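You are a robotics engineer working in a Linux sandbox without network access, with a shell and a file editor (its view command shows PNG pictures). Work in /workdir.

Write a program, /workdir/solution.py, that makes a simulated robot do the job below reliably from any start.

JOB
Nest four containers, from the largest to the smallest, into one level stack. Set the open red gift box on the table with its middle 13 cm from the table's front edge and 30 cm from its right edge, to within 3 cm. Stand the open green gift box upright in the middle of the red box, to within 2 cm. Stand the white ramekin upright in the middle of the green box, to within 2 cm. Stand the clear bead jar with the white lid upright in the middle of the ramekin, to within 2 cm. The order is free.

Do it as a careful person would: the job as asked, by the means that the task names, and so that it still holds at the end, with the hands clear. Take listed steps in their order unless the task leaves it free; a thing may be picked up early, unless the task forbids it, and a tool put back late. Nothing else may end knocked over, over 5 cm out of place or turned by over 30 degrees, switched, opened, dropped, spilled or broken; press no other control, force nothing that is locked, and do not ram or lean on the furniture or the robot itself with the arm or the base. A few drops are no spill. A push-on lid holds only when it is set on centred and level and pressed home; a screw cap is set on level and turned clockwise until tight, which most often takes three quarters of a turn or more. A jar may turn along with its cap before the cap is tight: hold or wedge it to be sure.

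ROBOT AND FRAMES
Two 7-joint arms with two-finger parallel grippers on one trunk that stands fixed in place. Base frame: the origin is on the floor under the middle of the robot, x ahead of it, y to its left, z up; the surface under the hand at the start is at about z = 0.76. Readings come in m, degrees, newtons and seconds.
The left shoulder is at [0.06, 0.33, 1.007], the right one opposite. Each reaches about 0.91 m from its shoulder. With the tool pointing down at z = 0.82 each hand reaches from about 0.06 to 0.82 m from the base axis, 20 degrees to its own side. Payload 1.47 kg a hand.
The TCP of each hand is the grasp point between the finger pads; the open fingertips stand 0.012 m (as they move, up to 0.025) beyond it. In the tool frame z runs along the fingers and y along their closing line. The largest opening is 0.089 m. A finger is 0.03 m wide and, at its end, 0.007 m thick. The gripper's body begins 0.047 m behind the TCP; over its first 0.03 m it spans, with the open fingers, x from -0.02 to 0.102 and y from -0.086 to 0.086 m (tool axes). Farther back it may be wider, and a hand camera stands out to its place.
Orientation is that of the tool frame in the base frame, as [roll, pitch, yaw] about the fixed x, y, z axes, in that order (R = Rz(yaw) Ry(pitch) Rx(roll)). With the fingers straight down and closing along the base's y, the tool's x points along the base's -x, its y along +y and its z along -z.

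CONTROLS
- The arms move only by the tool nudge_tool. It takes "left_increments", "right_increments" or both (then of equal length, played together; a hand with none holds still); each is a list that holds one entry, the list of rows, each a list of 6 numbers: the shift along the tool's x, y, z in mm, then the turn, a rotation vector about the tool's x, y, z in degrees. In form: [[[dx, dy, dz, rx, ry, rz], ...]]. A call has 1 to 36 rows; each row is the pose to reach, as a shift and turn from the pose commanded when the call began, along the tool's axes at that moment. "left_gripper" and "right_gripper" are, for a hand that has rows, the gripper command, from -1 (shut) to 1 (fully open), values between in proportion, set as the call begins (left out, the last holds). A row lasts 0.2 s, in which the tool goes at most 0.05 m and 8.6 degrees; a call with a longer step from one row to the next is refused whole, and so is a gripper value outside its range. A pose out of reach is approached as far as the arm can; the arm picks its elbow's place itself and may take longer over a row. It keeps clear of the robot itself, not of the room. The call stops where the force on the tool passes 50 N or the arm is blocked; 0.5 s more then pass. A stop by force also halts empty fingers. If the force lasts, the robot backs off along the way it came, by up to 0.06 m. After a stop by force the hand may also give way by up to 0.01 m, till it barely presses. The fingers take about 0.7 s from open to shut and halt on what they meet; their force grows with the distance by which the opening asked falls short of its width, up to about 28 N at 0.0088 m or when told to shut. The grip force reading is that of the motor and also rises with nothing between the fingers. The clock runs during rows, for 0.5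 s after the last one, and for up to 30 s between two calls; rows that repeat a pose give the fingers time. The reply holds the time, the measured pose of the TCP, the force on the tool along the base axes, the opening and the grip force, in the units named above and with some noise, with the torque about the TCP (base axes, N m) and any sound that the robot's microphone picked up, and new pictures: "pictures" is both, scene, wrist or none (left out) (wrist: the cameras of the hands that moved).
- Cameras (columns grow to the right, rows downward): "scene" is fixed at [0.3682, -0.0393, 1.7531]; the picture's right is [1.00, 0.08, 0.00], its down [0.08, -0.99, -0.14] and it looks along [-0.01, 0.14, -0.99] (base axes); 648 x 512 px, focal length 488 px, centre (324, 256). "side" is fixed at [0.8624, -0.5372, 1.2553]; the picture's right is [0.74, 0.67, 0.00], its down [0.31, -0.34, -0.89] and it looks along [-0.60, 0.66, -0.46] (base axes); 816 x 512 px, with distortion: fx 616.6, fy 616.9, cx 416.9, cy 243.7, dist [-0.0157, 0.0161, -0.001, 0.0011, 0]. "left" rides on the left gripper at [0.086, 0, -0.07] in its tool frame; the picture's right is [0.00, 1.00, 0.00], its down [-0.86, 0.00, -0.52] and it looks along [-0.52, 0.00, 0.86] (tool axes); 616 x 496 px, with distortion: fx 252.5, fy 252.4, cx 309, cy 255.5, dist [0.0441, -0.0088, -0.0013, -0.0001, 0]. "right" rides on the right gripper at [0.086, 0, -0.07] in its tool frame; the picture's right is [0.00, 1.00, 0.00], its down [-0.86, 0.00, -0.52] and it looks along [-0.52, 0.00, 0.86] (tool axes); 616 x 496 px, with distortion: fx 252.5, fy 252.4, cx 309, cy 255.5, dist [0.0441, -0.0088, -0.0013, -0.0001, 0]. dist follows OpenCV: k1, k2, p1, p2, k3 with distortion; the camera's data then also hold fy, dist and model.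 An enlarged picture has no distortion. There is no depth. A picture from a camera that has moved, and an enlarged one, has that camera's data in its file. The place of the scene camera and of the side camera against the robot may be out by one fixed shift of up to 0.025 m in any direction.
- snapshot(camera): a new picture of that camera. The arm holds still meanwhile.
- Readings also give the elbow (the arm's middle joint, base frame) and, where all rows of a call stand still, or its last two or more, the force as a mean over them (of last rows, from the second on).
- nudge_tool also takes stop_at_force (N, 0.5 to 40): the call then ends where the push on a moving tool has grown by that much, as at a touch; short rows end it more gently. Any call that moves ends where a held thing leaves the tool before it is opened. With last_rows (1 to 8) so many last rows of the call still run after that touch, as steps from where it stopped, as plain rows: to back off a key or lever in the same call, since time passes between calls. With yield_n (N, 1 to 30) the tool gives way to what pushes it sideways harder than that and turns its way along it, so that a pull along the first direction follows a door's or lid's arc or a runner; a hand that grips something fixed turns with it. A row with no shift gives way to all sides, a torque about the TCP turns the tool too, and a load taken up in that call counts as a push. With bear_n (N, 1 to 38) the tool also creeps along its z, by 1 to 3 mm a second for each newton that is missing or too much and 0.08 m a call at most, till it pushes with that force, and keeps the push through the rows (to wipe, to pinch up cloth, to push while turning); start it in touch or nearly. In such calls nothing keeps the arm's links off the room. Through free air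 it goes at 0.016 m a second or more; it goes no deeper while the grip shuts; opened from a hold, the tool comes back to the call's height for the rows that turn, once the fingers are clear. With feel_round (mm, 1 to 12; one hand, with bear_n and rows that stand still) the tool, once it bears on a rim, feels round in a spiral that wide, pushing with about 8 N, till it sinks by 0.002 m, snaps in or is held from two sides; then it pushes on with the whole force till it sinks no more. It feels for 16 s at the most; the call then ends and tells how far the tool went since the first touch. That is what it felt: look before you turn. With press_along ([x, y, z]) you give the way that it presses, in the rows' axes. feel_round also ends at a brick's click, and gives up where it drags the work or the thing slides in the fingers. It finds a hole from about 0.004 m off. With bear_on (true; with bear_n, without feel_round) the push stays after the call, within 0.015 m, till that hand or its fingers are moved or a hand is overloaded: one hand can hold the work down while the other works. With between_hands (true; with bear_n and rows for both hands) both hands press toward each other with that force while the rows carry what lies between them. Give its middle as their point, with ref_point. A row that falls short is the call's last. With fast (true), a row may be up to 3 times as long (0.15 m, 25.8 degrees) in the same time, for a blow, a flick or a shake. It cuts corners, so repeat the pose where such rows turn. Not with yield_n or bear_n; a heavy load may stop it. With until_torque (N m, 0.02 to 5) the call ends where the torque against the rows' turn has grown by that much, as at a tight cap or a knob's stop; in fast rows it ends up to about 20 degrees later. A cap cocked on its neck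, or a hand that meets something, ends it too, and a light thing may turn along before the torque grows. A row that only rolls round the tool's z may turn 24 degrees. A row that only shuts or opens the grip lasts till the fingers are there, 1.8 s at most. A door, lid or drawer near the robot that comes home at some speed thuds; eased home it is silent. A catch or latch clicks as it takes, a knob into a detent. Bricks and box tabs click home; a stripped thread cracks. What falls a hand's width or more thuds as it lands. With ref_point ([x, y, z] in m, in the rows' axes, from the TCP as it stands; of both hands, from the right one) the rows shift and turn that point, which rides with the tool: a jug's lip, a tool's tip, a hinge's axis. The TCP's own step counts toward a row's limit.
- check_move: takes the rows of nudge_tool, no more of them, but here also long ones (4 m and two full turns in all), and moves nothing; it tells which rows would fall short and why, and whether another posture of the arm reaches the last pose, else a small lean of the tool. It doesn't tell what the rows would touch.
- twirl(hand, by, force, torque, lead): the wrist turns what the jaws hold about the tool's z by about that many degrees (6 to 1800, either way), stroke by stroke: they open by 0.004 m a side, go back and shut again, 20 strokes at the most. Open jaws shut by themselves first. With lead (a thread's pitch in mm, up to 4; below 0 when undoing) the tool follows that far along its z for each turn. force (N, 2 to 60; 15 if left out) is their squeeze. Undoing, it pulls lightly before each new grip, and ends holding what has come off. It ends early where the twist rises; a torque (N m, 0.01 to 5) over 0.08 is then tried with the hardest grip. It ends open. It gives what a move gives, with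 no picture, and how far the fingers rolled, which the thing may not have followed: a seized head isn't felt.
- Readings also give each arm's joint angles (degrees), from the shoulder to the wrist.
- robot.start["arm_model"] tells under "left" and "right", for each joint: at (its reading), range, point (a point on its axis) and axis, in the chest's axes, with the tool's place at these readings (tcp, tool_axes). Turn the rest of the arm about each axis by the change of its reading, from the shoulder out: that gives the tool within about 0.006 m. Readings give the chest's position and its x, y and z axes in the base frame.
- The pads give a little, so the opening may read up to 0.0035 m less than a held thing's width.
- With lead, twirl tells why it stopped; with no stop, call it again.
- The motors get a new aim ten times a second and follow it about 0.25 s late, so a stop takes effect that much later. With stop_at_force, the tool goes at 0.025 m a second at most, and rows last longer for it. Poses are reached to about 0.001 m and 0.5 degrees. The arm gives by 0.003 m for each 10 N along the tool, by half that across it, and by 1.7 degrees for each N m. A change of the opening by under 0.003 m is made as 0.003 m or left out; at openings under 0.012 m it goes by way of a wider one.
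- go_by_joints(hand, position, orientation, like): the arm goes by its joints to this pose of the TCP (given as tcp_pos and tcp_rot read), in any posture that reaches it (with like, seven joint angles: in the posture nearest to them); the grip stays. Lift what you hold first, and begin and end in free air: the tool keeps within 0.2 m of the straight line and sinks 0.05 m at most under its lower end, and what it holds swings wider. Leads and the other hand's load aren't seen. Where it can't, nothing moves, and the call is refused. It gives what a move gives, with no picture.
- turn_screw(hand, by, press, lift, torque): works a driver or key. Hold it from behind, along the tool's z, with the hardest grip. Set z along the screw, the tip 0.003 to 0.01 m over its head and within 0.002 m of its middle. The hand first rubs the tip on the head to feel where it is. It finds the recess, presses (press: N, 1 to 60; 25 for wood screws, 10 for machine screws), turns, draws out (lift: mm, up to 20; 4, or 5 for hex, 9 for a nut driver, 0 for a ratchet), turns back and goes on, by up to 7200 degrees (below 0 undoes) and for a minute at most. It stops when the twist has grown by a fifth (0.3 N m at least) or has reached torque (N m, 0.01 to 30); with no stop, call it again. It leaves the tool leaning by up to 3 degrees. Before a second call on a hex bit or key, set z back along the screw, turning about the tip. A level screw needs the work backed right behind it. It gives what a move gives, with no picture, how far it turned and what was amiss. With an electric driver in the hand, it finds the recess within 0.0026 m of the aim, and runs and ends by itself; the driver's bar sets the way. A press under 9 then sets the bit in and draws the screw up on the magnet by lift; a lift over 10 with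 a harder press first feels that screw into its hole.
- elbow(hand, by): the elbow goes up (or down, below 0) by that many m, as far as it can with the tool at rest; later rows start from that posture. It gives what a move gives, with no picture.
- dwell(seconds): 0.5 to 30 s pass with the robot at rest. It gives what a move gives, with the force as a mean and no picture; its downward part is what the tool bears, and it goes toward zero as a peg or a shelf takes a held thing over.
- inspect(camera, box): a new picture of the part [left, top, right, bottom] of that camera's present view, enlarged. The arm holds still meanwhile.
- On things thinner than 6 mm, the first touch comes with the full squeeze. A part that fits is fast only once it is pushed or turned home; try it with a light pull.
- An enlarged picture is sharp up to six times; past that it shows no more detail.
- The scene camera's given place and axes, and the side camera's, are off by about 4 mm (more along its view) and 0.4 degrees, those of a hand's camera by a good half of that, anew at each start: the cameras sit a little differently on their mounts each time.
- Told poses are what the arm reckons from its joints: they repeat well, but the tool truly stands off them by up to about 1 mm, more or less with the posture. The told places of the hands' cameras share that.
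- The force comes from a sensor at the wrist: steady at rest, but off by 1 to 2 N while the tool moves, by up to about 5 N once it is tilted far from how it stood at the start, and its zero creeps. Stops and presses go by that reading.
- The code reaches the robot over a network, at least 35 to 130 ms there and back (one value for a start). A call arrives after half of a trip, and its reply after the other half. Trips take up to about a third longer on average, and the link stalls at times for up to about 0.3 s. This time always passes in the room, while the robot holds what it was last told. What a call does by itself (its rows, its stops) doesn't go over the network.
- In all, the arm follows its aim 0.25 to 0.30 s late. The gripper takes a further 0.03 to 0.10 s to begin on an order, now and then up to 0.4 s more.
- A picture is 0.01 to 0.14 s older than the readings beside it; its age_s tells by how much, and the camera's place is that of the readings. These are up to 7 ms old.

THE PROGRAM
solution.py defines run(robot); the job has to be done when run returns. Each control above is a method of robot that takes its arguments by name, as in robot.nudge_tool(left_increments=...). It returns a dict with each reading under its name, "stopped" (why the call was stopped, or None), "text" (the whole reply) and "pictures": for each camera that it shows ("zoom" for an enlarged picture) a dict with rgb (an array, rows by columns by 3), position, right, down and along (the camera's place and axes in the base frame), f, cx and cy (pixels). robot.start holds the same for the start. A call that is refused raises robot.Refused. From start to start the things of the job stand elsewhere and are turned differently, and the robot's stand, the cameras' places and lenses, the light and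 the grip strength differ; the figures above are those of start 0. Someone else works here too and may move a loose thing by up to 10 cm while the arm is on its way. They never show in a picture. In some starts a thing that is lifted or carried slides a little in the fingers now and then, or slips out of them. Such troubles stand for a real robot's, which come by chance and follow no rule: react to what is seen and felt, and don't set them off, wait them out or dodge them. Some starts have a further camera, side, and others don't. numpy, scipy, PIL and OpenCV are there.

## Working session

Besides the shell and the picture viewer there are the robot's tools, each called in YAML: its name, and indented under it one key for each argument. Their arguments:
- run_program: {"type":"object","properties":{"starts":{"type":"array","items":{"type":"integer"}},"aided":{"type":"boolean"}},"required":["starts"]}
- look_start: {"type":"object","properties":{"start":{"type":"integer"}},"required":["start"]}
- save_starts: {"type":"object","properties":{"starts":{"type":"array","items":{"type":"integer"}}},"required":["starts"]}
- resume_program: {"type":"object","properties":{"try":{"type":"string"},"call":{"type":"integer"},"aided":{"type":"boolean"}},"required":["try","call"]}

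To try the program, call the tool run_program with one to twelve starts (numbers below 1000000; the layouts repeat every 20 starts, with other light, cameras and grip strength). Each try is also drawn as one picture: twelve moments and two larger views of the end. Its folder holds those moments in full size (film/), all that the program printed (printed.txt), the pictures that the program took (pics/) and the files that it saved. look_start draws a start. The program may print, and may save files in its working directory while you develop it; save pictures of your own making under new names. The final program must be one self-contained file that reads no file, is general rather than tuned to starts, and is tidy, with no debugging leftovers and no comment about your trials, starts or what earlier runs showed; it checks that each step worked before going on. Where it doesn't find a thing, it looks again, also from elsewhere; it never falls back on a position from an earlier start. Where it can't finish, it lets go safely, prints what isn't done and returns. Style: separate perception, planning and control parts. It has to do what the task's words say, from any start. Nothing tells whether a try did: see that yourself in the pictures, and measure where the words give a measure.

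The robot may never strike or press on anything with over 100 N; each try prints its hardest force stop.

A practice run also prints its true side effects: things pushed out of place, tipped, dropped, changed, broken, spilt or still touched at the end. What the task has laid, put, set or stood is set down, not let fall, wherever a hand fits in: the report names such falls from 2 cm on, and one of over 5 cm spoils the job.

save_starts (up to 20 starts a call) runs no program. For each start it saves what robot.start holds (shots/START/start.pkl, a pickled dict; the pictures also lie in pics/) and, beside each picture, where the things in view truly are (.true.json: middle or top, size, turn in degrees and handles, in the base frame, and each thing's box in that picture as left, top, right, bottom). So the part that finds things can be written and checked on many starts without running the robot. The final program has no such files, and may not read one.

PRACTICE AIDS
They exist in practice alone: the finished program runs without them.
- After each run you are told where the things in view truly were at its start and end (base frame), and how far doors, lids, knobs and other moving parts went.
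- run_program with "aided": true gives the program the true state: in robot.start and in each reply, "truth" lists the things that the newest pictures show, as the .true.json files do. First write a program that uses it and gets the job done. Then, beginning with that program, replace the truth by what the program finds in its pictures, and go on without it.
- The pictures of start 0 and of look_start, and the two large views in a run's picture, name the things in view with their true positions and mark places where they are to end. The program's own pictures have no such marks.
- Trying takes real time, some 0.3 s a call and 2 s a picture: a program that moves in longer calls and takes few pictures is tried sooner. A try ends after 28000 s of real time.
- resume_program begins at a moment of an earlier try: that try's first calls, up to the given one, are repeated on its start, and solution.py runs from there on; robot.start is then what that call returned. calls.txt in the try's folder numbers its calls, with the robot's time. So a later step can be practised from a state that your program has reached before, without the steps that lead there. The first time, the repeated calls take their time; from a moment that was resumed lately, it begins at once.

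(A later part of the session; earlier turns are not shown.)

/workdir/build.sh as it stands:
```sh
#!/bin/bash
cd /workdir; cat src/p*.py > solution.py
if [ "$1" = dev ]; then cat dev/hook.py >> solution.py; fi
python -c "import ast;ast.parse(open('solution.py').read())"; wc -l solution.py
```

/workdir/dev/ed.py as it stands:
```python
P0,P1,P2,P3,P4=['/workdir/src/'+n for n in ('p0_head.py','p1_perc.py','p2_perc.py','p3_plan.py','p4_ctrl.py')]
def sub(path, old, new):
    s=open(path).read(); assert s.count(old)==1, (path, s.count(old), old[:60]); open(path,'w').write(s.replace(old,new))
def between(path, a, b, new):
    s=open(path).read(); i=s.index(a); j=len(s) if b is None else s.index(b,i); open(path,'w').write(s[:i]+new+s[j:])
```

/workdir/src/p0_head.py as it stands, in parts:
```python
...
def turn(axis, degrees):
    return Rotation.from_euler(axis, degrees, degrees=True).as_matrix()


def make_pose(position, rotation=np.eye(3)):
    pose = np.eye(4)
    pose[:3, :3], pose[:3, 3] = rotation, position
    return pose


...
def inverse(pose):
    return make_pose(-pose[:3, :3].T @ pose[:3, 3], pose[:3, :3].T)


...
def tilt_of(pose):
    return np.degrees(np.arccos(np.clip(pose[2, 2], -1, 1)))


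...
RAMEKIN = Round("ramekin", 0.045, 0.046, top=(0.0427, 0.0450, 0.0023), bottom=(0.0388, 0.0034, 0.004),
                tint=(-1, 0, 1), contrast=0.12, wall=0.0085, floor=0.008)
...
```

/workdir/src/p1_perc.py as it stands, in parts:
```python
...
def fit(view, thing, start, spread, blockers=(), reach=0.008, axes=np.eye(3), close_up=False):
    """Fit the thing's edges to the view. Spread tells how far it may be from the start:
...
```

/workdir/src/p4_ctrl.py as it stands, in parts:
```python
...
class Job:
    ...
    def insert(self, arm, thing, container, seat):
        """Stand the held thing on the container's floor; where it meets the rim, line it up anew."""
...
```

View /tmp/a.png

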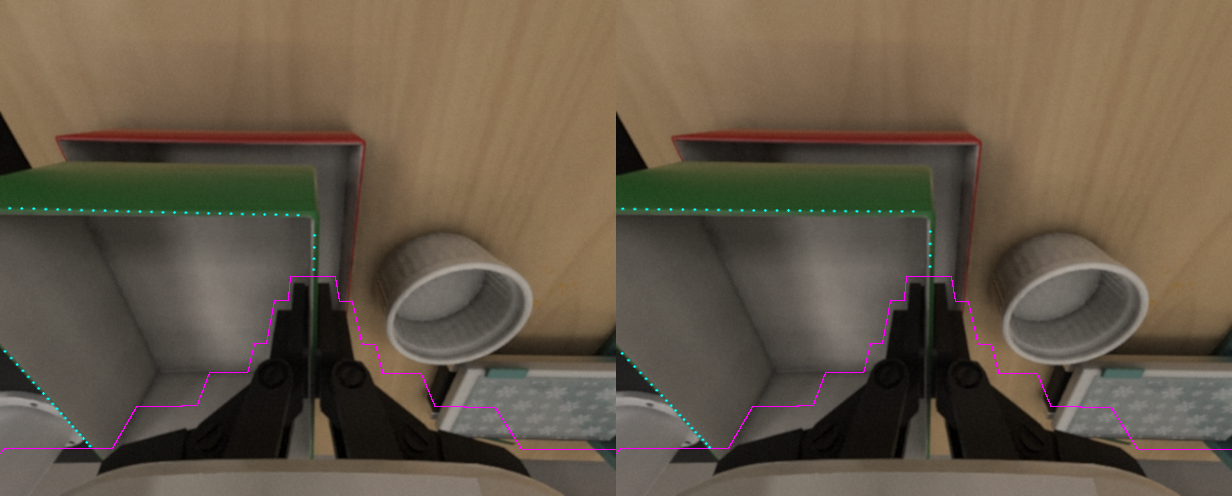

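```bash
cd /workdir/dev; cat > /tmp/e3.py <<'E'
import sys; sys.path.insert(0,'/workdir/dev')
from ed import *
between(P2,'def held_pose(view, thing, hold):','def table_edge','''def unlikeliness(change):
    """How much evidence, in pixels, it takes to believe that a held thing has moved so in the tool frame."""
    along, _, slide = change[:3, 3]
    return 5 * tilt_of(change) + 3000 * abs(along) + 700 * abs(slide) + 15000 * max(0.0, -slide - 0.005)


def held_pose(view, thing, hold):
    """The pose of a held thing in the tool frame, given how it last sat there; or None.
    It may since have slid down the pads and, if it was dragged, along them or askew."""
    spread = [0.004, 0.0007, 0.008, 2, 4, 2] if thing is RAMEKIN else [0.0015, 0.0007, 0.008, 0.6, 0.8, 0.6]
    best, best_score, support = None, 0.0, 0.0
    for swing, along in itertools.product((0, 6, -6, 12, -12, 18, -18), (0, 0.007, -0.007, 0.014, -0.014)):
        for slide in (0, 0.007, -0.007, 0.014, 0.021, 0.028, 0.035):
            start = view.tool @ make_pose([along, 0, slide], turn("y", swing)) @ hold
            found = fit(view, thing, start, spread, reach=0.005, axes=view.tool[:3, :3], close_up=True)
            pose = inverse(view.tool) @ found.pose
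            score = found.evidence - unlikeliness(pose @ inverse(hold))
            if found.support > 0.55 and score > best_score:
                best, best_score, support = pose, score, found.support
        unmoved = support > 0.93 and np.abs(best - hold)[:3, 3].max() < 0.003
        if unmoved or (thing.round and support > 0.8):
            break
    return best


''')
E
grep -q "def unlikeliness" ../src/p2_perc.py || python /tmp/e3.py
(OMP_NUM_THREADS=1 python -u t14.py 008_start4 008_start0 007_start11 007_start14 009_start22 009_start25 009_start27 > /tmp/t14.txt 2>&1 &) ; sleep 400; cat /tmp/t14.txt
```

```text
008_start4 204 green box slid [ 3.7 -0.7 -1.5] 0.4
008_start4 225 green box drag [  9.9  -0.7 -23. ] 0.2
bead jar drag 21 [-0.94  0.07  0.44  0.04] [1.8 0.9 1.5 0.1]
bead jar nom 21 [-0.93  0.08  0.43  0.05] [1.8 0.9 1.5 0.1]
bead jar slid 21 [-0.92  0.06  0.43  0.04] [1.8 0.9 1.5 0.1]
green box drag 27 [ 0.84 -0.34 -1.62  1.41] [ 9.9  1.5 23.   2. ]
green box nom 27 [ 0.52 -0.26 -0.79  0.25] [3.4 1.  2.1 1.9]
green box slid 27 [ 0.64 -0.28 -0.8   1.58] [3.7 1.2 2.2 2.8]
ramekin drag 18 [ 0.04 -0.06 -0.37  0.06] [1.  1.  1.5 0.1]
ramekin nom 18 [ 0.04 -0.06 -0.37  0.06] [1.  1.  1.5 0.1]
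ramekin slid 18 [ 0.04 -0.07 -0.37  0.06] [1.  1.  1.5 0.1]
red box drag 8 [-0.01 -0.1  -0.85  1.54] [1.3 0.6 1.7 2.5]
red box nom 8 [ 0.05 -0.06 -0.93  0.05] [0.6 0.5 1.8 0.1]
red box slid 8 [ 0.03 -0.06 -0.92  1.46] [0.6 0.6 1.7 1.7]
```

```bash
cd /workdir; ./build.sh dev
```

```text
1478 solution.py
```

run_program:
  starts: [23,245,276,247,253,277,235,261,240,234,287,237]
  aided: true

```text
start 23: the program ran to its end; ended at 57 s after 30 calls; force stops 0; side effects: none; picture: runs/015_start23/film.png
truly, at the start (base frame, m): gift box middle [0.43, 0.17, 0.781], turned -90.0 degrees; table front strip top [0.435, 0.55, 0.76], turned -90.0 degrees; gift box middle [0.392, 0.329, 0.786], turned -90.0 degrees; gift box top [0.43, 0.17, 0.764], turned -90.0 degrees; ramekin middle [0.457, -0.231, 0.783], turned -77.0 degrees; bead jar middle [0.71, 0.024, 0.8], turned -63.0 degrees; dish top [0.457, -0.231, 0.768], turned -77.0 degrees; steel tweezers middle [0.662, 0.232, 0.764], turned 177.0 degrees; tweezer leg middle [0.671, 0.237, 0.764], turned to -0.0 degrees (shut 0.0, open 5.0); gem picker pen middle [0.662, 0.29, 0.765], turned 83.0 degrees; bead jar lid middle [0.71, 0.024, 0.838], turned -63.0 degrees; gold gem box lid middle [0.773, 0.175, 0.776], turned to -0.0 degrees (shut 0.0, open 150.0); glue cap middle [0.765, 0.31, 0.77], turned -90.0 degrees; gold gem box middle [0.775, 0.175, 0.768], turned -104.0 degrees; triangular gem tray middle [0.835, 0.257, 0.764], turned -78.0 degrees; silver gem box lid middle [0.843, 0.172, 0.776], turned to -0.0 degrees (shut 0.0, open 150.0)
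truly, at the end (base frame, m): gift box middle [0.429, -0.049, 0.781], turned -89.0 degrees; table front strip top [0.435, 0.55, 0.76], turned -90.0 degrees; gift box middle [0.392, 0.329, 0.786], turned -90.0 degrees; gift box top [0.429, -0.049, 0.764], turned -89.0 degrees; ramekin middle [0.457, -0.231, 0.783], turned -77.0 degrees; green parcel top [0.392, 0.329, 0.764], turned -90.0 degrees; bead jar middle [0.71, 0.024, 0.8], turned -63.0 degrees; dish top [0.457, -0.231, 0.768], turned -77.0 degrees
truly, parts that move: tweezer leg turns from 0 (shut) to 5 (open) degrees: -0 at the start, -0 to -0 on the way, -0 at the end; gold gem box lid turns from 0 (shut) to 150 (open) degrees: -0 at the start, -0 to -0 on the way, -0 at the end; silver gem box lid turns from 0 (shut) to 150 (open) degrees: -0 at the start, -0 to -0 on the way, -0 at the end; embossing folder lid turns from 0 (shut) to 115 (open) degrees: -0 at the start, -0 to -0 on the way, -0 at the end; press bed slides from 0 (shut) to 210 (open) mm: 0 at the start, 0 to 0 on the way, 0 at the end; press roller turns from 0 (shut) to 360 (open) degrees: 0 at the start, 0 to 0 on the way, 0 at the end; press crank turns from 0 (shut) to 360 (open) degrees: 0 at the start, 0 to 0 on the way, 0 at the end
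Setback: the left hand did not get where it was sent.
Setback: the left hand did not get where it was sent.
Setback: the left hand did not get where it was sent.
Setback: the left hand did not get where it was sent.
Setback: the left hand did not get where it was sent.
Setback: the left hand did not get where it was sent.
Not in place: red box, green box, ramekin, bead jar.
time 57 cpu 10

start 245: the program ran to its end; ended at 158 s after 93 calls; force stops 0; side effects: none; picture: runs/015_start245/film.png
truly, at the start (base frame, m): gift box middle [0.424, 0.102, 0.781], turned 112.0 degrees; table front strip top [0.385, 0.5, 0.76], turned -90.0 degrees; gift box middle [0.441, 0.29, 0.786], turned -90.0 degrees; gift box top [0.424, 0.102, 0.764], turned 112.0 degrees; ramekin middle [0.445, -0.264, 0.783], turned -94.0 degrees; green parcel top [0.441, 0.29, 0.764], turned -90.0 degrees; bead jar middle [0.641, 0.123, 0.8], turned -170.0 degrees; dish top [0.445, -0.264, 0.768], turned -94.0 degrees; bead jar lid middle [0.641, 0.123, 0.838], turned -170.0 degrees; embossing folder lid middle [0.639, -0.204, 0.798], turned to -0.0 degrees (shut 0.0, open 115.0); press bed middle [0.64, -0.205, 0.791], slid to 0.0 (shut 0.0, open 0.21); steel tweezers middle [0.612, 0.182, 0.764], turned 177.0 degrees; tweezer leg middle [0.621, 0.187, 0.764], turned to -0.0 degrees (shut 0.0, open 5.0); gem picker pen middle [0.612, 0.24, 0.765], turned 83.0 degrees
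truly, at the end (base frame, m): gift box middle [0.38, -0.099, 0.781], turned 90.0 degrees; table front strip top [0.385, 0.5, 0.76], turned -90.0 degrees; gift box middle [0.383, -0.1, 0.79], turned -90.0 degrees; gift box top [0.38, -0.099, 0.764], turned 90.0 degrees; ramekin middle [0.383, -0.103, 0.791], turned -92.0 degrees; green parcel top [0.383, -0.1, 0.768], turned -90.0 degrees; bead jar middle [0.382, -0.104, 0.816], turned -169.0 degrees; dish top [0.383, -0.103, 0.776], turned -92.0 degrees; bead jar lid middle [0.382, -0.104, 0.854], turned -169.0 degrees
truly, parts that move: embossing folder lid turns from 0 (shut) to 115 (open) degrees: -0 at the start, -0 to -0 on the way, -0 at the end; press bed slides from 0 (shut) to 210 (open) mm: 0 at the start, 0 to 0 on the way, 0 at the end; tweezer leg turns from 0 (shut) to 5 (open) degrees: -0 at the start, -0 to -0 on the way, -0 at the end; gold gem box lid turns from 0 (shut) to 150 (open) degrees: -0 at the start, -0 to -0 on the way, -0 at the end; press roller turns from 0 (shut) to 360 (open) degrees: 0 at the start, 0 to 0 on the way, 0 at the end; press crank turns from 0 (shut) to 360 (open) degrees: 0 at the start, 0 to 0 on the way, 0 at the end; star punch lever turns from 0 (shut) to 21 (open) degrees: -0 at the start, -0 to -0 on the way, -0 at the end
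All four containers are nested in their place.
time 158 cpu 13

start 276: the program ran to its end; ended at 156 s after 93 calls; force stops 0; side effects: none; picture: runs/015_start276/film.png
truly, at the start (base frame, m): gift box middle [0.38, 0.12, 0.781], turned -90.0 degrees; table front strip top [0.385, 0.5, 0.76], turned -90.0 degrees; gift box middle [0.419, 0.291, 0.786], turned -90.0 degrees; gift box top [0.38, 0.12, 0.764], turned -90.0 degrees; ramekin middle [0.324, -0.248, 0.783], turned -148.0 degrees; green parcel top [0.419, 0.291, 0.764], turned -90.0 degrees; bead jar middle [0.657, 0.047, 0.8], turned -117.0 degrees; dish top [0.324, -0.248, 0.768], turned -148.0 degrees; steel tweezers middle [0.612, 0.182, 0.764], turned 177.0 degrees; tweezer leg middle [0.621, 0.187, 0.764], turned to -0.0 degrees (shut 0.0, open 5.0); bead jar lid middle [0.657, 0.047, 0.838], turned -117.0 degrees; gem picker pen middle [0.612, 0.24, 0.765], turned 83.0 degrees; embossing folder lid middle [0.639, -0.204, 0.798], turned to -0.0 degrees (shut 0.0, open 115.0); press bed middle [0.64, -0.205, 0.791], slid to 0.0 (shut 0.0, open 0.21); gold gem box lid middle [0.723, 0.125, 0.776], turned to -0.0 degrees (shut 0.0, open 150.0); glue cap middle [0.715, 0.26, 0.77], turned -90.0 degrees
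truly, at the end (base frame, m): gift box middle [0.381, -0.097, 0.781], turned -89.0 degrees; table front strip top [0.385, 0.5, 0.76], turned -90.0 degrees; gift box middle [0.385, -0.097, 0.79], turned -89.0 degrees; gift box top [0.381, -0.097, 0.764], turned -89.0 degrees; ramekin middle [0.385, -0.094, 0.791], turned -164.0 degrees; green parcel top [0.385, -0.097, 0.768], turned -89.0 degrees; bead jar middle [0.385, -0.094, 0.816], turned -130.0 degrees; dish top [0.385, -0.094, 0.776], turned -164.0 degrees; bead jar lid middle [0.385, -0.094, 0.854], turned -130.0 degrees
truly, parts that move: tweezer leg turns from 0 (shut) to 5 (open) degrees: -0 at the start, -0 to -0 on the way, -0 at the end; embossing folder lid turns from 0 (shut) to 115 (open) degrees: -0 at the start, -0 to -0 on the way, -0 at the end; press bed slides from 0 (shut) to 210 (open) mm: 0 at the start, 0 to 0 on the way, 0 at the end; gold gem box lid turns from 0 (shut) to 150 (open) degrees: -0 at the start, -0 to -0 on the way, -0 at the end; press roller turns from 0 (shut) to 360 (open) degrees: 0 at the start, 0 to 0 on the way, 0 at the end; press crank turns from 0 (shut) to 360 (open) degrees: 0 at the start, 0 to 0 on the way, 0 at the end; hole punch lever turns from 0 (shut) to 21 (open) degrees: -0 at the start, -0 to -0 on the way, -0 at the end; silver gem box lid turns from 0 (shut) to 150 (open) degrees: -0 at the start, -0 to -0 on the way, -0 at the end
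All four containers are nested in their place.
time 156 cpu 14

start 247: the program ran to its end; ended at 151 s after 93 calls; force stops 0; side effects: none; picture: runs/015_start247/film.png
truly, at the start (base frame, m): gift box middle [0.371, 0.063, 0.781], turned -178.0 degrees; table front strip top [0.385, 0.45, 0.76], turned -90.0 degrees; gift box middle [0.419, 0.238, 0.786], turned -90.0 degrees; gift box top [0.371, 0.063, 0.764], turned -178.0 degrees; ramekin middle [0.461, -0.339, 0.783], turned 169.0 degrees; green parcel top [0.419, 0.238, 0.764], turned -90.0 degrees; bead jar middle [0.523, 0.047, 0.8], turned 47.0 degrees; dish top [0.461, -0.339, 0.768], turned 169.0 degrees; bead jar lid middle [0.523, 0.047, 0.838], turned 47.0 degrees; embossing folder lid middle [0.639, -0.254, 0.798], turned to -0.0 degrees (shut 0.0, open 115.0); press bed middle [0.64, -0.255, 0.791], slid to 0.0 (shut 0.0, open 0.21); steel tweezers middle [0.612, 0.132, 0.764], turned 177.0 degrees; tweezer leg middle [0.621, 0.137, 0.764], turned to -0.0 degrees (shut 0.0, open 5.0); gem picker pen middle [0.612, 0.19, 0.765], turned 83.0 degrees; press crank middle [0.765, -0.353, 0.884], turned to 0.0 degrees (shut 0.0, open 360.0)
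truly, at the end (base frame, m): gift box middle [0.38, -0.151, 0.781], turned 180.0 degrees; table front strip top [0.385, 0.45, 0.76], turned -90.0 degrees; gift box middle [0.384, -0.152, 0.79], turned -90.0 degrees; gift box top [0.38, -0.151, 0.764], turned 180.0 degrees; ramekin middle [0.382, -0.155, 0.791], turned 169.0 degrees; green parcel top [0.384, -0.152, 0.768], turned -90.0 degrees; bead jar middle [0.38, -0.155, 0.816], turned 47.0 degrees; dish top [0.382, -0.155, 0.776], turned 169.0 degrees; bead jar lid middle [0.38, -0.155, 0.854], turned 47.0 degrees; green card offcut middle [0.66, -0.395, 0.76], turned -19.0 degrees
truly, parts that move: embossing folder lid turns from 0 (shut) to 115 (open) degrees: -0 at the start, -0 to -0 on the way, -0 at the end; press bed slides from 0 (shut) to 210 (open) mm: 0 at the start, 0 to 0 on the way, 0 at the end; tweezer leg turns from 0 (shut) to 5 (open) degrees: -0 at the start, -0 to -0 on the way, -0 at the end; press crank turns from 0 (shut) to 360 (open) degrees: 0 at the start, 0 to 0 on the way, 0 at the end; gold gem box lid turns from 0 (shut) to 150 (open) degrees: -0 at the start, -0 to -0 on the way, -0 at the end; press roller turns from 0 (shut) to 360 (open) degrees: 0 at the start, 0 to 0 on the way, 0 at the end; star punch lever turns from 0 (shut) to 21 (open) degrees: -0 at the start, -0 to -0 on the way, -0 at the end; silver gem box lid turns from 0 (shut) to 150 (open) degrees: -0 at the start, -0 to -0 on the way, -0 at the end
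All four containers are nested in their place.
time 151 cpu 12

start 253: the program ran to its end; ended at 157 s after 93 calls; force stops 0; side effects: none; picture: runs/015_start253/film.png
truly, at the start (base frame, m): gift box middle [0.33, 0.12, 0.781], turned -90.0 degrees; table front strip top [0.335, 0.5, 0.76], turned -90.0 degrees; gift box middle [0.336, 0.321, 0.786], turned -90.0 degrees; gift box top [0.33, 0.12, 0.764], turned -90.0 degrees; ramekin middle [0.28, -0.251, 0.783], turned -145.0 degrees; green parcel top [0.336, 0.321, 0.764], turned -90.0 degrees; bead jar middle [0.634, 0.049, 0.8], turned -123.0 degrees; dish top [0.28, -0.251, 0.768], turned -145.0 degrees; embossing folder lid middle [0.589, -0.204, 0.798], turned to -0.0 degrees (shut 0.0, open 115.0); press bed middle [0.59, -0.205, 0.791], slid to 0.0 (shut 0.0, open 0.21); steel tweezers middle [0.562, 0.182, 0.764], turned 177.0 degrees; tweezer leg middle [0.571, 0.187, 0.764], turned to -0.0 degrees (shut 0.0, open 5.0); gem picker pen middle [0.562, 0.24, 0.765], turned 83.0 degrees; bead jar lid middle [0.634, 0.049, 0.838], turned -123.0 degrees; press crank middle [0.715, -0.303, 0.884], turned to 0.0 degrees (shut 0.0, open 360.0); press roller middle [0.715, -0.205, 0.817], turned to 0.0 degrees (shut 0.0, open 360.0)
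truly, at the end (base frame, m): gift box middle [0.331, -0.097, 0.781], turned -89.0 degrees; table front strip top [0.335, 0.5, 0.76], turned -90.0 degrees; gift box middle [0.328, -0.097, 0.79], turned -89.0 degrees; gift box top [0.331, -0.097, 0.764], turned -89.0 degrees; ramekin middle [0.327, -0.101, 0.791], turned -99.0 degrees; green parcel top [0.328, -0.097, 0.768], turned -89.0 degrees; bead jar middle [0.327, -0.101, 0.816], turned -137.0 degrees; dish top [0.327, -0.101, 0.776], turned -99.0 degrees; craft mat middle [0.642, 0.5, 0.761], turned -90.0 degrees; green card offcut middle [0.61, -0.345, 0.76], turned -19.0 degrees; craft glue bottle middle [0.671, 0.497, 0.774], turned -57.0 degrees; bead jar lid middle [0.327, -0.101, 0.854], turned -137.0 degrees; cream card sheet middle [0.68, -0.6, 0.821], its own corners [[0.601, -0.499, 0.82], [0.611, -0.709, 0.82], [0.759, -0.701, 0.82], [0.748, -0.491, 0.82]], 100% lying open; rainbow gift tag middle [0.656, 0.542, 0.763], turned -83.0 degrees; gem picker pen middle [0.562, 0.24, 0.765], turned 83.0 degrees; red gift tag middle [0.667, 0.415, 0.762], turned -88.0 degrees
truly, parts that move: embossing folder lid turns from 0 (shut) to 115 (open) degrees: -0 at the start, -0 to -0 on the way, -0 at the end; press bed slides from 0 (shut) to 210 (open) mm: 0 at the start, 0 to 0 on the way, 0 at the end; tweezer leg turns from 0 (shut) to 5 (open) degrees: -0 at the start, -0 to -0 on the way, -0 at the end; press crank turns from 0 (shut) to 360 (open) degrees: 0 at the start, 0 to 0 on the way, 0 at the end; press roller turns from 0 (shut) to 360 (open) degrees: 0 at the start, 0 to 0 on the way, 0 at the end; gold gem box lid turns from 0 (shut) to 150 (open) degrees: -0 at the start, -0 to -0 on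 the way, -0 at the end; hole punch lever turns from 0 (shut) to 21 (open) degrees: -0 at the start, -0 to -0 on the way, -0 at the end; star punch lever turns from 0 (shut) to 21 (open) degrees: -0 at the start, -0 to -0 on the way, -0 at the end
All four containers are nested in their place.
time 157 cpu 13

start 277: the program ran to its end; ended at 149 s after 92 calls; force stops 0; side effects: none; picture: runs/015_start277/film.png
truly, at the start (base frame, m): gift box middle [0.342, 0.101, 0.781], turned 114.0 degrees; table front strip top [0.335, 0.5, 0.76], turned -90.0 degrees; gift box middle [0.369, 0.329, 0.786], turned -90.0 degrees; gift box top [0.342, 0.101, 0.764], turned 114.0 degrees; ramekin middle [0.313, -0.289, 0.783], turned 149.0 degrees; green parcel top [0.369, 0.329, 0.764], turned -90.0 degrees; bead jar middle [0.548, -0.054, 0.8], turned 73.0 degrees; dish top [0.313, -0.289, 0.768], turned 149.0 degrees; bead jar lid middle [0.548, -0.054, 0.838], turned 73.0 degrees; steel tweezers middle [0.562, 0.182, 0.764], turned 177.0 degrees; tweezer leg middle [0.571, 0.187, 0.764], turned to -0.0 degrees (shut 0.0, open 5.0); gem picker pen middle [0.562, 0.24, 0.765], turned 83.0 degrees; embossing folder lid middle [0.589, -0.204, 0.798], turned to -0.0 degrees (shut 0.0, open 115.0); press bed middle [0.59, -0.205, 0.791], slid to 0.0 (shut 0.0, open 0.21); gold gem box lid middle [0.673, 0.125, 0.776], turned to -0.0 degrees (shut 0.0, open 150.0); gold gem box middle [0.675, 0.125, 0.768], turned -104.0 degrees
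truly, at the end (base frame, m): gift box middle [0.331, -0.1, 0.781], turned 90.0 degrees; table front strip top [0.335, 0.5, 0.76], turned -90.0 degrees; gift box middle [0.327, -0.099, 0.79], turned -91.0 degrees; gift box top [0.331, -0.1, 0.764], turned 90.0 degrees; ramekin middle [0.327, -0.103, 0.791], turned 165.0 degrees; green parcel top [0.327, -0.099, 0.768], turned -91.0 degrees; bead jar middle [0.327, -0.103, 0.816], turned 87.0 degrees; dish top [0.327, -0.103, 0.776], turned 165.0 degrees; craft mat middle [0.642, 0.5, 0.761], turned -90.0 degrees; green card offcut middle [0.61, -0.345, 0.76], turned -19.0 degrees; bead jar lid middle [0.327, -0.103, 0.854], turned 87.0 degrees; craft glue bottle middle [0.671, 0.497, 0.774], turned -57.0 degrees; cream card sheet middle [0.68, -0.6, 0.821], its own corners [[0.601, -0.499, 0.82], [0.611, -0.709, 0.82], [0.759, -0.701, 0.82], [0.748, -0.491, 0.82]], 100% lying open; rainbow gift tag middle [0.656, 0.542, 0.763], turned -83.0 degrees; gem picker pen middle [0.562, 0.24, 0.765], turned 83.0 degrees; red gift tag middle [0.667, 0.415, 0.762], turned -88.0 degrees
truly, parts that move: tweezer leg turns from 0 (shut) to 5 (open) degrees: -0 at the start, -0 to -0 on the way, -0 at the end; embossing folder lid turns from 0 (shut) to 115 (open) degrees: -0 at the start, -0 to -0 on the way, -0 at the end; press bed slides from 0 (shut) to 210 (open) mm: 0 at the start, 0 to 0 on the way, 0 at the end; gold gem box lid turns from 0 (shut) to 150 (open) degrees: -0 at the start, -0 to -0 on the way, -0 at the end; silver gem box lid turns from 0 (shut) to 150 (open) degrees: -0 at the start, -0 to -0 on the way, -0 at the end; press crank turns from 0 (shut) to 360 (open) degrees: 0 at the start, 0 to 0 on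 the way, 0 at the end; press roller turns from 0 (shut) to 360 (open) degrees: 0 at the start, 0 to 0 on the way, 0 at the end; star punch lever turns from 0 (shut) to 21 (open) degrees: -0 at the start, -0 to -0 on the way, -0 at the end
All four containers are nested in their place.
time 149 cpu 15

start 235: the program ran to its end; ended at 169 s after 100 calls; force stops 0; side effects: none; picture: runs/015_start235/film.png
truly, at the start (base frame, m): gift box middle [0.33, 0.12, 0.781], turned -90.0 degrees; table front strip top [0.335, 0.5, 0.76], turned -90.0 degrees; gift box middle [0.289, 0.28, 0.786], turned -90.0 degrees; gift box top [0.33, 0.12, 0.764], turned -90.0 degrees; ramekin middle [0.378, -0.271, 0.783], turned 105.0 degrees; green parcel top [0.289, 0.28, 0.764], turned -90.0 degrees; bead jar middle [0.626, -0.036, 0.8], turned -68.0 degrees; dish top [0.378, -0.271, 0.768], turned 105.0 degrees; steel tweezers middle [0.562, 0.182, 0.764], turned 177.0 degrees; tweezer leg middle [0.571, 0.187, 0.764], turned to -0.0 degrees (shut 0.0, open 5.0); gem picker pen middle [0.562, 0.24, 0.765], turned 83.0 degrees; embossing folder lid middle [0.589, -0.204, 0.798], turned to -0.0 degrees (shut 0.0, open 115.0); press bed middle [0.59, -0.205, 0.791], slid to 0.0 (shut 0.0, open 0.21); bead jar lid middle [0.626, -0.036, 0.838], turned -68.0 degrees; gold gem box lid middle [0.673, 0.125, 0.776], turned to -0.0 degrees (shut 0.0, open 150.0); press crank middle [0.715, -0.303, 0.884], turned to 0.0 degrees (shut 0.0, open 360.0)
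truly, at the end (base frame, m): gift box middle [0.332, -0.097, 0.781], turned -90.0 degrees; table front strip top [0.335, 0.5, 0.76], turned -90.0 degrees; gift box middle [0.328, -0.097, 0.79], turned -91.0 degrees; gift box top [0.332, -0.097, 0.764], turned -90.0 degrees; ramekin middle [0.327, -0.101, 0.791], turned 106.0 degrees; green parcel top [0.328, -0.097, 0.768], turned -91.0 degrees; bead jar middle [0.326, -0.1, 0.816], turned -69.0 degrees; dish top [0.327, -0.101, 0.776], turned 106.0 degrees; green card offcut middle [0.61, -0.345, 0.76], turned -19.0 degrees; craft mat middle [0.642, 0.5, 0.761], turned -90.0 degrees; craft glue bottle middle [0.671, 0.497, 0.774], turned -57.0 degrees; bead jar lid middle [0.326, -0.1, 0.854], turned -69.0 degrees; cream card sheet middle [0.68, -0.6, 0.821], its own corners [[0.601, -0.499, 0.82], [0.611, -0.709, 0.82], [0.759, -0.701, 0.82], [0.748, -0.491, 0.82]], 100% lying open; rainbow gift tag middle [0.656, 0.542, 0.763], turned -83.0 degrees; gem picker pen middle [0.562, 0.24, 0.765], turned 83.0 degrees; red gift tag middle [0.667, 0.415, 0.762], turned -88.0 degrees
truly, parts that move: tweezer leg turns from 0 (shut) to 5 (open) degrees: -0 at the start, -0 to -0 on the way, -0 at the end; embossing folder lid turns from 0 (shut) to 115 (open) degrees: -0 at the start, -0 to -0 on the way, -0 at the end; press bed slides from 0 (shut) to 210 (open) mm: 0 at the start, 0 to 0 on the way, 0 at the end; gold gem box lid turns from 0 (shut) to 150 (open) degrees: -0 at the start, -0 to -0 on the way, -0 at the end; press crank turns from 0 (shut) to 360 (open) degrees: 0 at the start, 0 to 0 on the way, 0 at the end; press roller turns from 0 (shut) to 360 (open) degrees: 0 at the start, 0 to 0 on the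 way, 0 at the end; star punch lever turns from 0 (shut) to 21 (open) degrees: -0 at the start, -0 to -0 on the way, -0 at the end; hole punch lever turns from 0 (shut) to 21 (open) degrees: -0 at the start, -0 to -0 on the way, -0 at the end
Setback: the green box is no longer where it was.
All four containers are nested in their place.
time 169 cpu 14

start 261: the program ran to its end; ended at 154 s after 95 calls; force stops 0; side effects: none; picture: runs/015_start261/film.png
truly, at the start (base frame, m): gift box middle [0.406, 0.119, 0.781], turned -60.0 degrees; table front strip top [0.385, 0.5, 0.76], turned -90.0 degrees; gift box middle [0.364, 0.324, 0.786], turned -90.0 degrees; gift box top [0.406, 0.119, 0.764], turned -60.0 degrees; ramekin middle [0.514, -0.304, 0.783], turned -28.0 degrees; green parcel top [0.364, 0.324, 0.764], turned -90.0 degrees; bead jar middle [0.607, 0.031, 0.8], turned -100.0 degrees; dish top [0.514, -0.304, 0.768], turned -28.0 degrees; embossing folder lid middle [0.639, -0.204, 0.798], turned to -0.0 degrees (shut 0.0, open 115.0); press bed middle [0.64, -0.205, 0.791], slid to 0.0 (shut 0.0, open 0.21); bead jar lid middle [0.607, 0.031, 0.838], turned -100.0 degrees; press crank middle [0.765, -0.303, 0.884], turned to 0.0 degrees (shut 0.0, open 360.0); green card offcut middle [0.66, -0.345, 0.76], turned -19.0 degrees; steel tweezers middle [0.612, 0.182, 0.764], turned 177.0 degrees; tweezer leg middle [0.621, 0.187, 0.764], turned to -0.0 degrees (shut 0.0, open 5.0); gem picker pen middle [0.612, 0.24, 0.765], turned 83.0 degrees
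truly, at the end (base frame, m): gift box middle [0.381, -0.102, 0.781], turned -90.0 degrees; table front strip top [0.385, 0.5, 0.76], turned -90.0 degrees; gift box middle [0.378, -0.102, 0.79], turned -90.0 degrees; gift box top [0.381, -0.102, 0.764], turned -90.0 degrees; ramekin middle [0.378, -0.106, 0.791], turned -30.0 degrees; green parcel top [0.378, -0.102, 0.768], turned -90.0 degrees; bead jar middle [0.377, -0.105, 0.816], turned -100.0 degrees; dish top [0.378, -0.106, 0.776], turned -30.0 degrees; bead jar lid middle [0.377, -0.105, 0.854], turned -100.0 degrees
truly, parts that move: embossing folder lid turns from 0 (shut) to 115 (open) degrees: -0 at the start, -0 to -0 on the way, -0 at the end; press bed slides from 0 (shut) to 210 (open) mm: 0 at the start, 0 to 0 on the way, 0 at the end; press crank turns from 0 (shut) to 360 (open) degrees: 0 at the start, 0 to 0 on the way, 0 at the end; tweezer leg turns from 0 (shut) to 5 (open) degrees: -0 at the start, -0 to -0 on the way, -0 at the end; gold gem box lid turns from 0 (shut) to 150 (open) degrees: -0 at the start, -0 to -0 on the way, -0 at the end; silver gem box lid turns from 0 (shut) to 150 (open) degrees: -0 at the start, -0 to -0 on the way, -0 at the end; press roller turns from 0 (shut) to 360 (open) degrees: 0 at the start, 0 to 0 on the way, 0 at the end; star punch lever turns from 0 (shut) to 21 (open) degrees: -0 at the start, -0 to -0 on the way, -0 at the end
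All four containers are nested in their place.
time 154 cpu 12

start 240: the program ran to its end; ended at 156 s after 93 calls; force stops 0; side effects: none; picture: runs/015_start240/film.png
truly, at the start (base frame, m): gift box middle [0.38, 0.17, 0.781], turned -90.0 degrees; table front strip top [0.385, 0.55, 0.76], turned -90.0 degrees; gift box middle [0.367, 0.355, 0.786], turned -90.0 degrees; gift box top [0.38, 0.17, 0.764], turned -90.0 degrees; ramekin middle [0.444, -0.203, 0.783], turned -36.0 degrees; green parcel top [0.367, 0.355, 0.764], turned -90.0 degrees; bead jar middle [0.665, -0.022, 0.8], turned 143.0 degrees; dish top [0.444, -0.203, 0.768], turned -36.0 degrees; embossing folder lid middle [0.639, -0.154, 0.798], turned to -0.0 degrees (shut 0.0, open 115.0); press bed middle [0.64, -0.155, 0.791], slid to 0.0 (shut 0.0, open 0.21); steel tweezers middle [0.612, 0.232, 0.764], turned 177.0 degrees; tweezer leg middle [0.621, 0.237, 0.764], turned to -0.0 degrees (shut 0.0, open 5.0); gem picker pen middle [0.612, 0.29, 0.765], turned 83.0 degrees; bead jar lid middle [0.665, -0.022, 0.838], turned 143.0 degrees; press crank middle [0.765, -0.253, 0.884], turned to 0.0 degrees (shut 0.0, open 360.0); green card offcut middle [0.66, -0.295, 0.76], turned -19.0 degrees
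truly, at the end (base frame, m): gift box middle [0.381, -0.05, 0.781], turned -90.0 degrees; table front strip top [0.385, 0.55, 0.76], turned -90.0 degrees; gift box middle [0.377, -0.049, 0.79], turned -91.0 degrees; gift box top [0.381, -0.05, 0.764], turned -90.0 degrees; ramekin middle [0.376, -0.047, 0.791], turned -38.0 degrees; green parcel top [0.377, -0.049, 0.768], turned -91.0 degrees; bead jar middle [0.376, -0.047, 0.816], turned 142.0 degrees; dish top [0.376, -0.047, 0.776], turned -38.0 degrees; gem picker pen middle [0.612, 0.29, 0.765], turned 83.0 degrees
truly, parts that move: embossing folder lid turns from 0 (shut) to 115 (open) degrees: -0 at the start, -0 to -0 on the way, -0 at the end; press bed slides from 0 (shut) to 210 (open) mm: 0 at the start, 0 to 0 on the way, 0 at the end; tweezer leg turns from 0 (shut) to 5 (open) degrees: -0 at the start, -0 to -0 on the way, -0 at the end; press crank turns from 0 (shut) to 360 (open) degrees: 0 at the start, 0 to 0 on the way, 0 at the end; gold gem box lid turns from 0 (shut) to 150 (open) degrees: -0 at the start, -0 to -0 on the way, -0 at the end; press roller turns from 0 (shut) to 360 (open) degrees: 0 at the start, 0 to 0 on the way, 0 at the end; star punch lever turns from 0 (shut) to 21 (open) degrees: -0 at the start, -0 to -0 on the way, -0 at the end; hole punch lever turns from 0 (shut) to 21 (open) degrees: -0 at the start, -0 to -0 on the way, -0 at the end
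All four containers are nested in their place.
time 156 cpu 13

start 234: the program ran to its end; ended at 165 s after 94 calls; force stops 0; side effects: none; picture: runs/015_start234/film.png
truly, at the start (base frame, m): gift box middle [0.406, 0.178, 0.781], turned 27.0 degrees; table front strip top [0.435, 0.55, 0.76], turned -90.0 degrees; gift box middle [0.397, 0.38, 0.786], turned -90.0 degrees; gift box top [0.406, 0.178, 0.764], turned 27.0 degrees; ramekin middle [0.482, -0.236, 0.783], turned 77.0 degrees; green parcel top [0.397, 0.38, 0.764], turned -90.0 degrees; bead jar middle [0.721, -0.013, 0.8], turned 138.0 degrees; dish top [0.482, -0.236, 0.768], turned 77.0 degrees; embossing folder lid middle [0.689, -0.154, 0.798], turned to -0.0 degrees (shut 0.0, open 115.0); press bed middle [0.69, -0.155, 0.791], slid to 0.0 (shut 0.0, open 0.21); bead jar lid middle [0.721, -0.013, 0.838], turned 138.0 degrees; green card offcut middle [0.71, -0.295, 0.76], turned -19.0 degrees; press crank middle [0.815, -0.253, 0.884], turned to 0.0 degrees (shut 0.0, open 360.0)
truly, at the end (base frame, m): gift box middle [0.432, -0.049, 0.781], turned 0.0 degrees; table front strip top [0.435, 0.55, 0.76], turned -90.0 degrees; gift box middle [0.437, -0.05, 0.79], turned -91.0 degrees; gift box top [0.432, -0.049, 0.764], turned 0.0 degrees; ramekin middle [0.436, -0.053, 0.791], turned 77.0 degrees; green parcel top [0.437, -0.05, 0.768], turned -91.0 degrees; bead jar middle [0.437, -0.054, 0.816], turned 138.0 degrees; dish top [0.436, -0.053, 0.776], turned 77.0 degrees
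truly, parts that move: embossing folder lid turns from 0 (shut) to 115 (open) degrees: -0 at the start, -0 to -0 on the way, -0 at the end; press bed slides from 0 (shut) to 210 (open) mm: 0 at the start, 0 to 0 on the way, 0 at the end; press crank turns from 0 (shut) to 360 (open) degrees: 0 at the start, 0 to 0 on the way, 0 at the end; tweezer leg turns from 0 (shut) to 5 (open) degrees: -0 at the start, -0 to -0 on the way, -0 at the end; gold gem box lid turns from 0 (shut) to 150 (open) degrees: -0 at the start, -0 to -0 on the way, -0 at the end; press roller turns from 0 (shut) to 360 (open) degrees: 0 at the start, 0 to 0 on the way, 0 at the end; star punch lever turns from 0 (shut) to 21 (open) degrees: -0 at the start, -0 to -0 on the way, -0 at the end; hole punch lever turns from 0 (shut) to 21 (open) degrees: -0 at the start, -0 to -0 on the way, -0 at the end
All four containers are nested in their place.
time 165 cpu 15

start 287: the program ran to its end; ended at 169 s after 103 calls; force stops 0; side effects: none; picture: runs/015_start287/film.png
truly, at the start (base frame, m): gift box middle [0.371, 0.063, 0.781], turned -178.0 degrees; table front strip top [0.385, 0.45, 0.76], turned -90.0 degrees; gift box middle [0.419, 0.238, 0.786], turned -90.0 degrees; gift box top [0.371, 0.063, 0.764], turned -178.0 degrees; ramekin middle [0.461, -0.339, 0.783], turned 169.0 degrees; green parcel top [0.419, 0.238, 0.764], turned -90.0 degrees; bead jar middle [0.523, 0.047, 0.8], turned 47.0 degrees; dish top [0.461, -0.339, 0.768], turned 169.0 degrees; bead jar lid middle [0.523, 0.047, 0.838], turned 47.0 degrees; embossing folder lid middle [0.639, -0.254, 0.798], turned to -0.0 degrees (shut 0.0, open 115.0); steel tweezers middle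 [0.612, 0.132, 0.764], turned 177.0 degrees; tweezer leg middle [0.621, 0.137, 0.764], turned to -0.0 degrees (shut 0.0, open 5.0); gem picker pen middle [0.612, 0.19, 0.765], turned 83.0 degrees; press bed middle [0.64, -0.255, 0.791], slid to 0.0 (shut 0.0, open 0.21); press crank middle [0.765, -0.353, 0.884], turned to 0.0 degrees (shut 0.0, open 360.0)
truly, at the end (base frame, m): gift box middle [0.381, -0.15, 0.781], turned -180.0 degrees; table front strip top [0.385, 0.45, 0.76], turned -90.0 degrees; gift box middle [0.377, -0.151, 0.79], turned -90.0 degrees; gift box top [0.381, -0.15, 0.764], turned -180.0 degrees; ramekin middle [0.377, -0.154, 0.791], turned 168.0 degrees; green parcel top [0.377, -0.151, 0.768], turned -90.0 degrees; bead jar middle [0.377, -0.154, 0.816], turned 47.0 degrees; dish top [0.377, -0.154, 0.776], turned 168.0 degrees; bead jar lid middle [0.377, -0.154, 0.854], turned 47.0 degrees; green card offcut middle [0.66, -0.395, 0.76], turned -19.0 degrees
truly, parts that move: embossing folder lid turns from 0 (shut) to 115 (open) degrees: -0 at the start, -0 to -0 on the way, -0 at the end; tweezer leg turns from 0 (shut) to 5 (open) degrees: -0 at the start, -0 to -0 on the way, -0 at the end; press bed slides from 0 (shut) to 210 (open) mm: 0 at the start, 0 to 0 on the way, 0 at the end; press crank turns from 0 (shut) to 360 (open) degrees: 0 at the start, 0 to 0 on the way, 0 at the end; gold gem box lid turns from 0 (shut) to 150 (open) degrees: -0 at the start, -0 to -0 on the way, -0 at the end; press roller turns from 0 (shut) to 360 (open) degrees: 0 at the start, 0 to 0 on the way, 0 at the end; star punch lever turns from 0 (shut) to 21 (open) degrees: -0 at the start, -0 to -0 on the way, -0 at the end; silver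 gem box lid turns from 0 (shut) to 150 (open) degrees: -0 at the start, -0 to -0 on the way, -0 at the end
Setback: the green box is no longer where it was.
All four containers are nested in their place.
time 169 cpu 14

start 237: the program ran to its end; ended at 512 s after 164 calls; force stops 0; side effects: gift box tipped; picture: runs/015_start237/film.png
truly, at the start (base frame, m): gift box middle [0.342, 0.101, 0.781], turned 114.0 degrees; table front strip top [0.335, 0.5, 0.76], turned -90.0 degrees; gift box middle [0.369, 0.329, 0.786], turned -90.0 degrees; gift box top [0.342, 0.101, 0.764], turned 114.0 degrees; ramekin middle [0.313, -0.289, 0.783], turned 149.0 degrees; green parcel top [0.369, 0.329, 0.764], turned -90.0 degrees; bead jar middle [0.548, -0.054, 0.8], turned 73.0 degrees; dish top [0.313, -0.289, 0.768], turned 149.0 degrees; bead jar lid middle [0.548, -0.054, 0.838], turned 73.0 degrees; steel tweezers middle [0.562, 0.182, 0.764], turned 177.0 degrees; tweezer leg middle [0.571, 0.187, 0.764], turned to -0.0 degrees (shut 0.0, open 5.0); gem picker pen middle [0.562, 0.24, 0.765], turned 83.0 degrees; gold gem box lid middle [0.673, 0.125, 0.776], turned to -0.0 degrees (shut 0.0, open 150.0); gold gem box middle [0.675, 0.125, 0.768], turned -104.0 degrees; glue cap middle [0.665, 0.26, 0.77], turned -90.0 degrees; embossing folder lid middle [0.589, -0.204, 0.798], turned to -0.0 degrees (shut 0.0, open 115.0)
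truly, at the end (base frame, m): gift box middle [0.333, 0.007, 0.83], turned -95.0 degrees; table front strip top [0.335, 0.5, 0.76], turned -90.0 degrees; gift box middle [0.332, 0.062, 0.788], turned -90.0 degrees; gift box top [0.333, -0.01, 0.83], turned -95.0 degrees; ramekin middle [0.313, -0.289, 0.783], turned 149.0 degrees; green parcel top [0.332, 0.062, 0.766], turned -90.0 degrees; bead jar middle [0.548, -0.054, 0.8], turned 73.0 degrees; dish top [0.313, -0.289, 0.768], turned 149.0 degrees; green card offcut middle [0.61, -0.345, 0.76], turned -19.0 degrees; craft mat middle [0.642, 0.5, 0.761], turned -90.0 degrees; craft glue bottle middle [0.671, 0.497, 0.774], turned -57.0 degrees; cream card sheet middle [0.68, -0.6, 0.821], its own corners [[0.601, -0.499, 0.82], [0.611, -0.709, 0.82], [0.759, -0.701, 0.82], [0.748, -0.491, 0.82]], 100% lying open; rainbow gift tag middle [0.656, 0.542, 0.763], turned -83.0 degrees; gem picker pen middle [0.562, 0.24, 0.765], turned 83.0 degrees; red gift tag middle [0.667, 0.415, 0.762], turned -88.0 degrees; gold glitter word middle [0.665, 0.415, 0.763], turned -88.0 degrees
truly, parts that move: tweezer leg turns from 0 (shut) to 5 (open) degrees: -0 at the start, -0 to -0 on the way, -0 at the end; gold gem box lid turns from 0 (shut) to 150 (open) degrees: -0 at the start, -0 to -0 on the way, -0 at the end; embossing folder lid turns from 0 (shut) to 115 (open) degrees: -0 at the start, -0 to -0 on the way, -0 at the end; silver gem box lid turns from 0 (shut) to 150 (open) degrees: -0 at the start, -0 to -0 on the way, -0 at the end; press crank turns from 0 (shut) to 360 (open) degrees: 0 at the start, 0 to 0 on the way, 0 at the end; press bed slides from 0 (shut) to 210 (open) mm: 0 at the start, 0 to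 0 on the way, 0 at the end; press roller turns from 0 (shut) to 360 (open) degrees: 0 at the start, 0 to 0 on the way, 0 at the end; star punch lever turns from 0 (shut) to 21 (open) degrees: -0 at the start, -0 to -0 on the way, -0 at the end
Setback: the green box has slipped out of the fingers.
Setback: the green box has gone askew in the fingers.
Setback: the red box is nowhere to be seen.
Setback: the red box is nowhere to be seen.
Setback: the red box is nowhere to be seen.
Not in place: green box, ramekin, bead jar.
time 512 cpu 302
```

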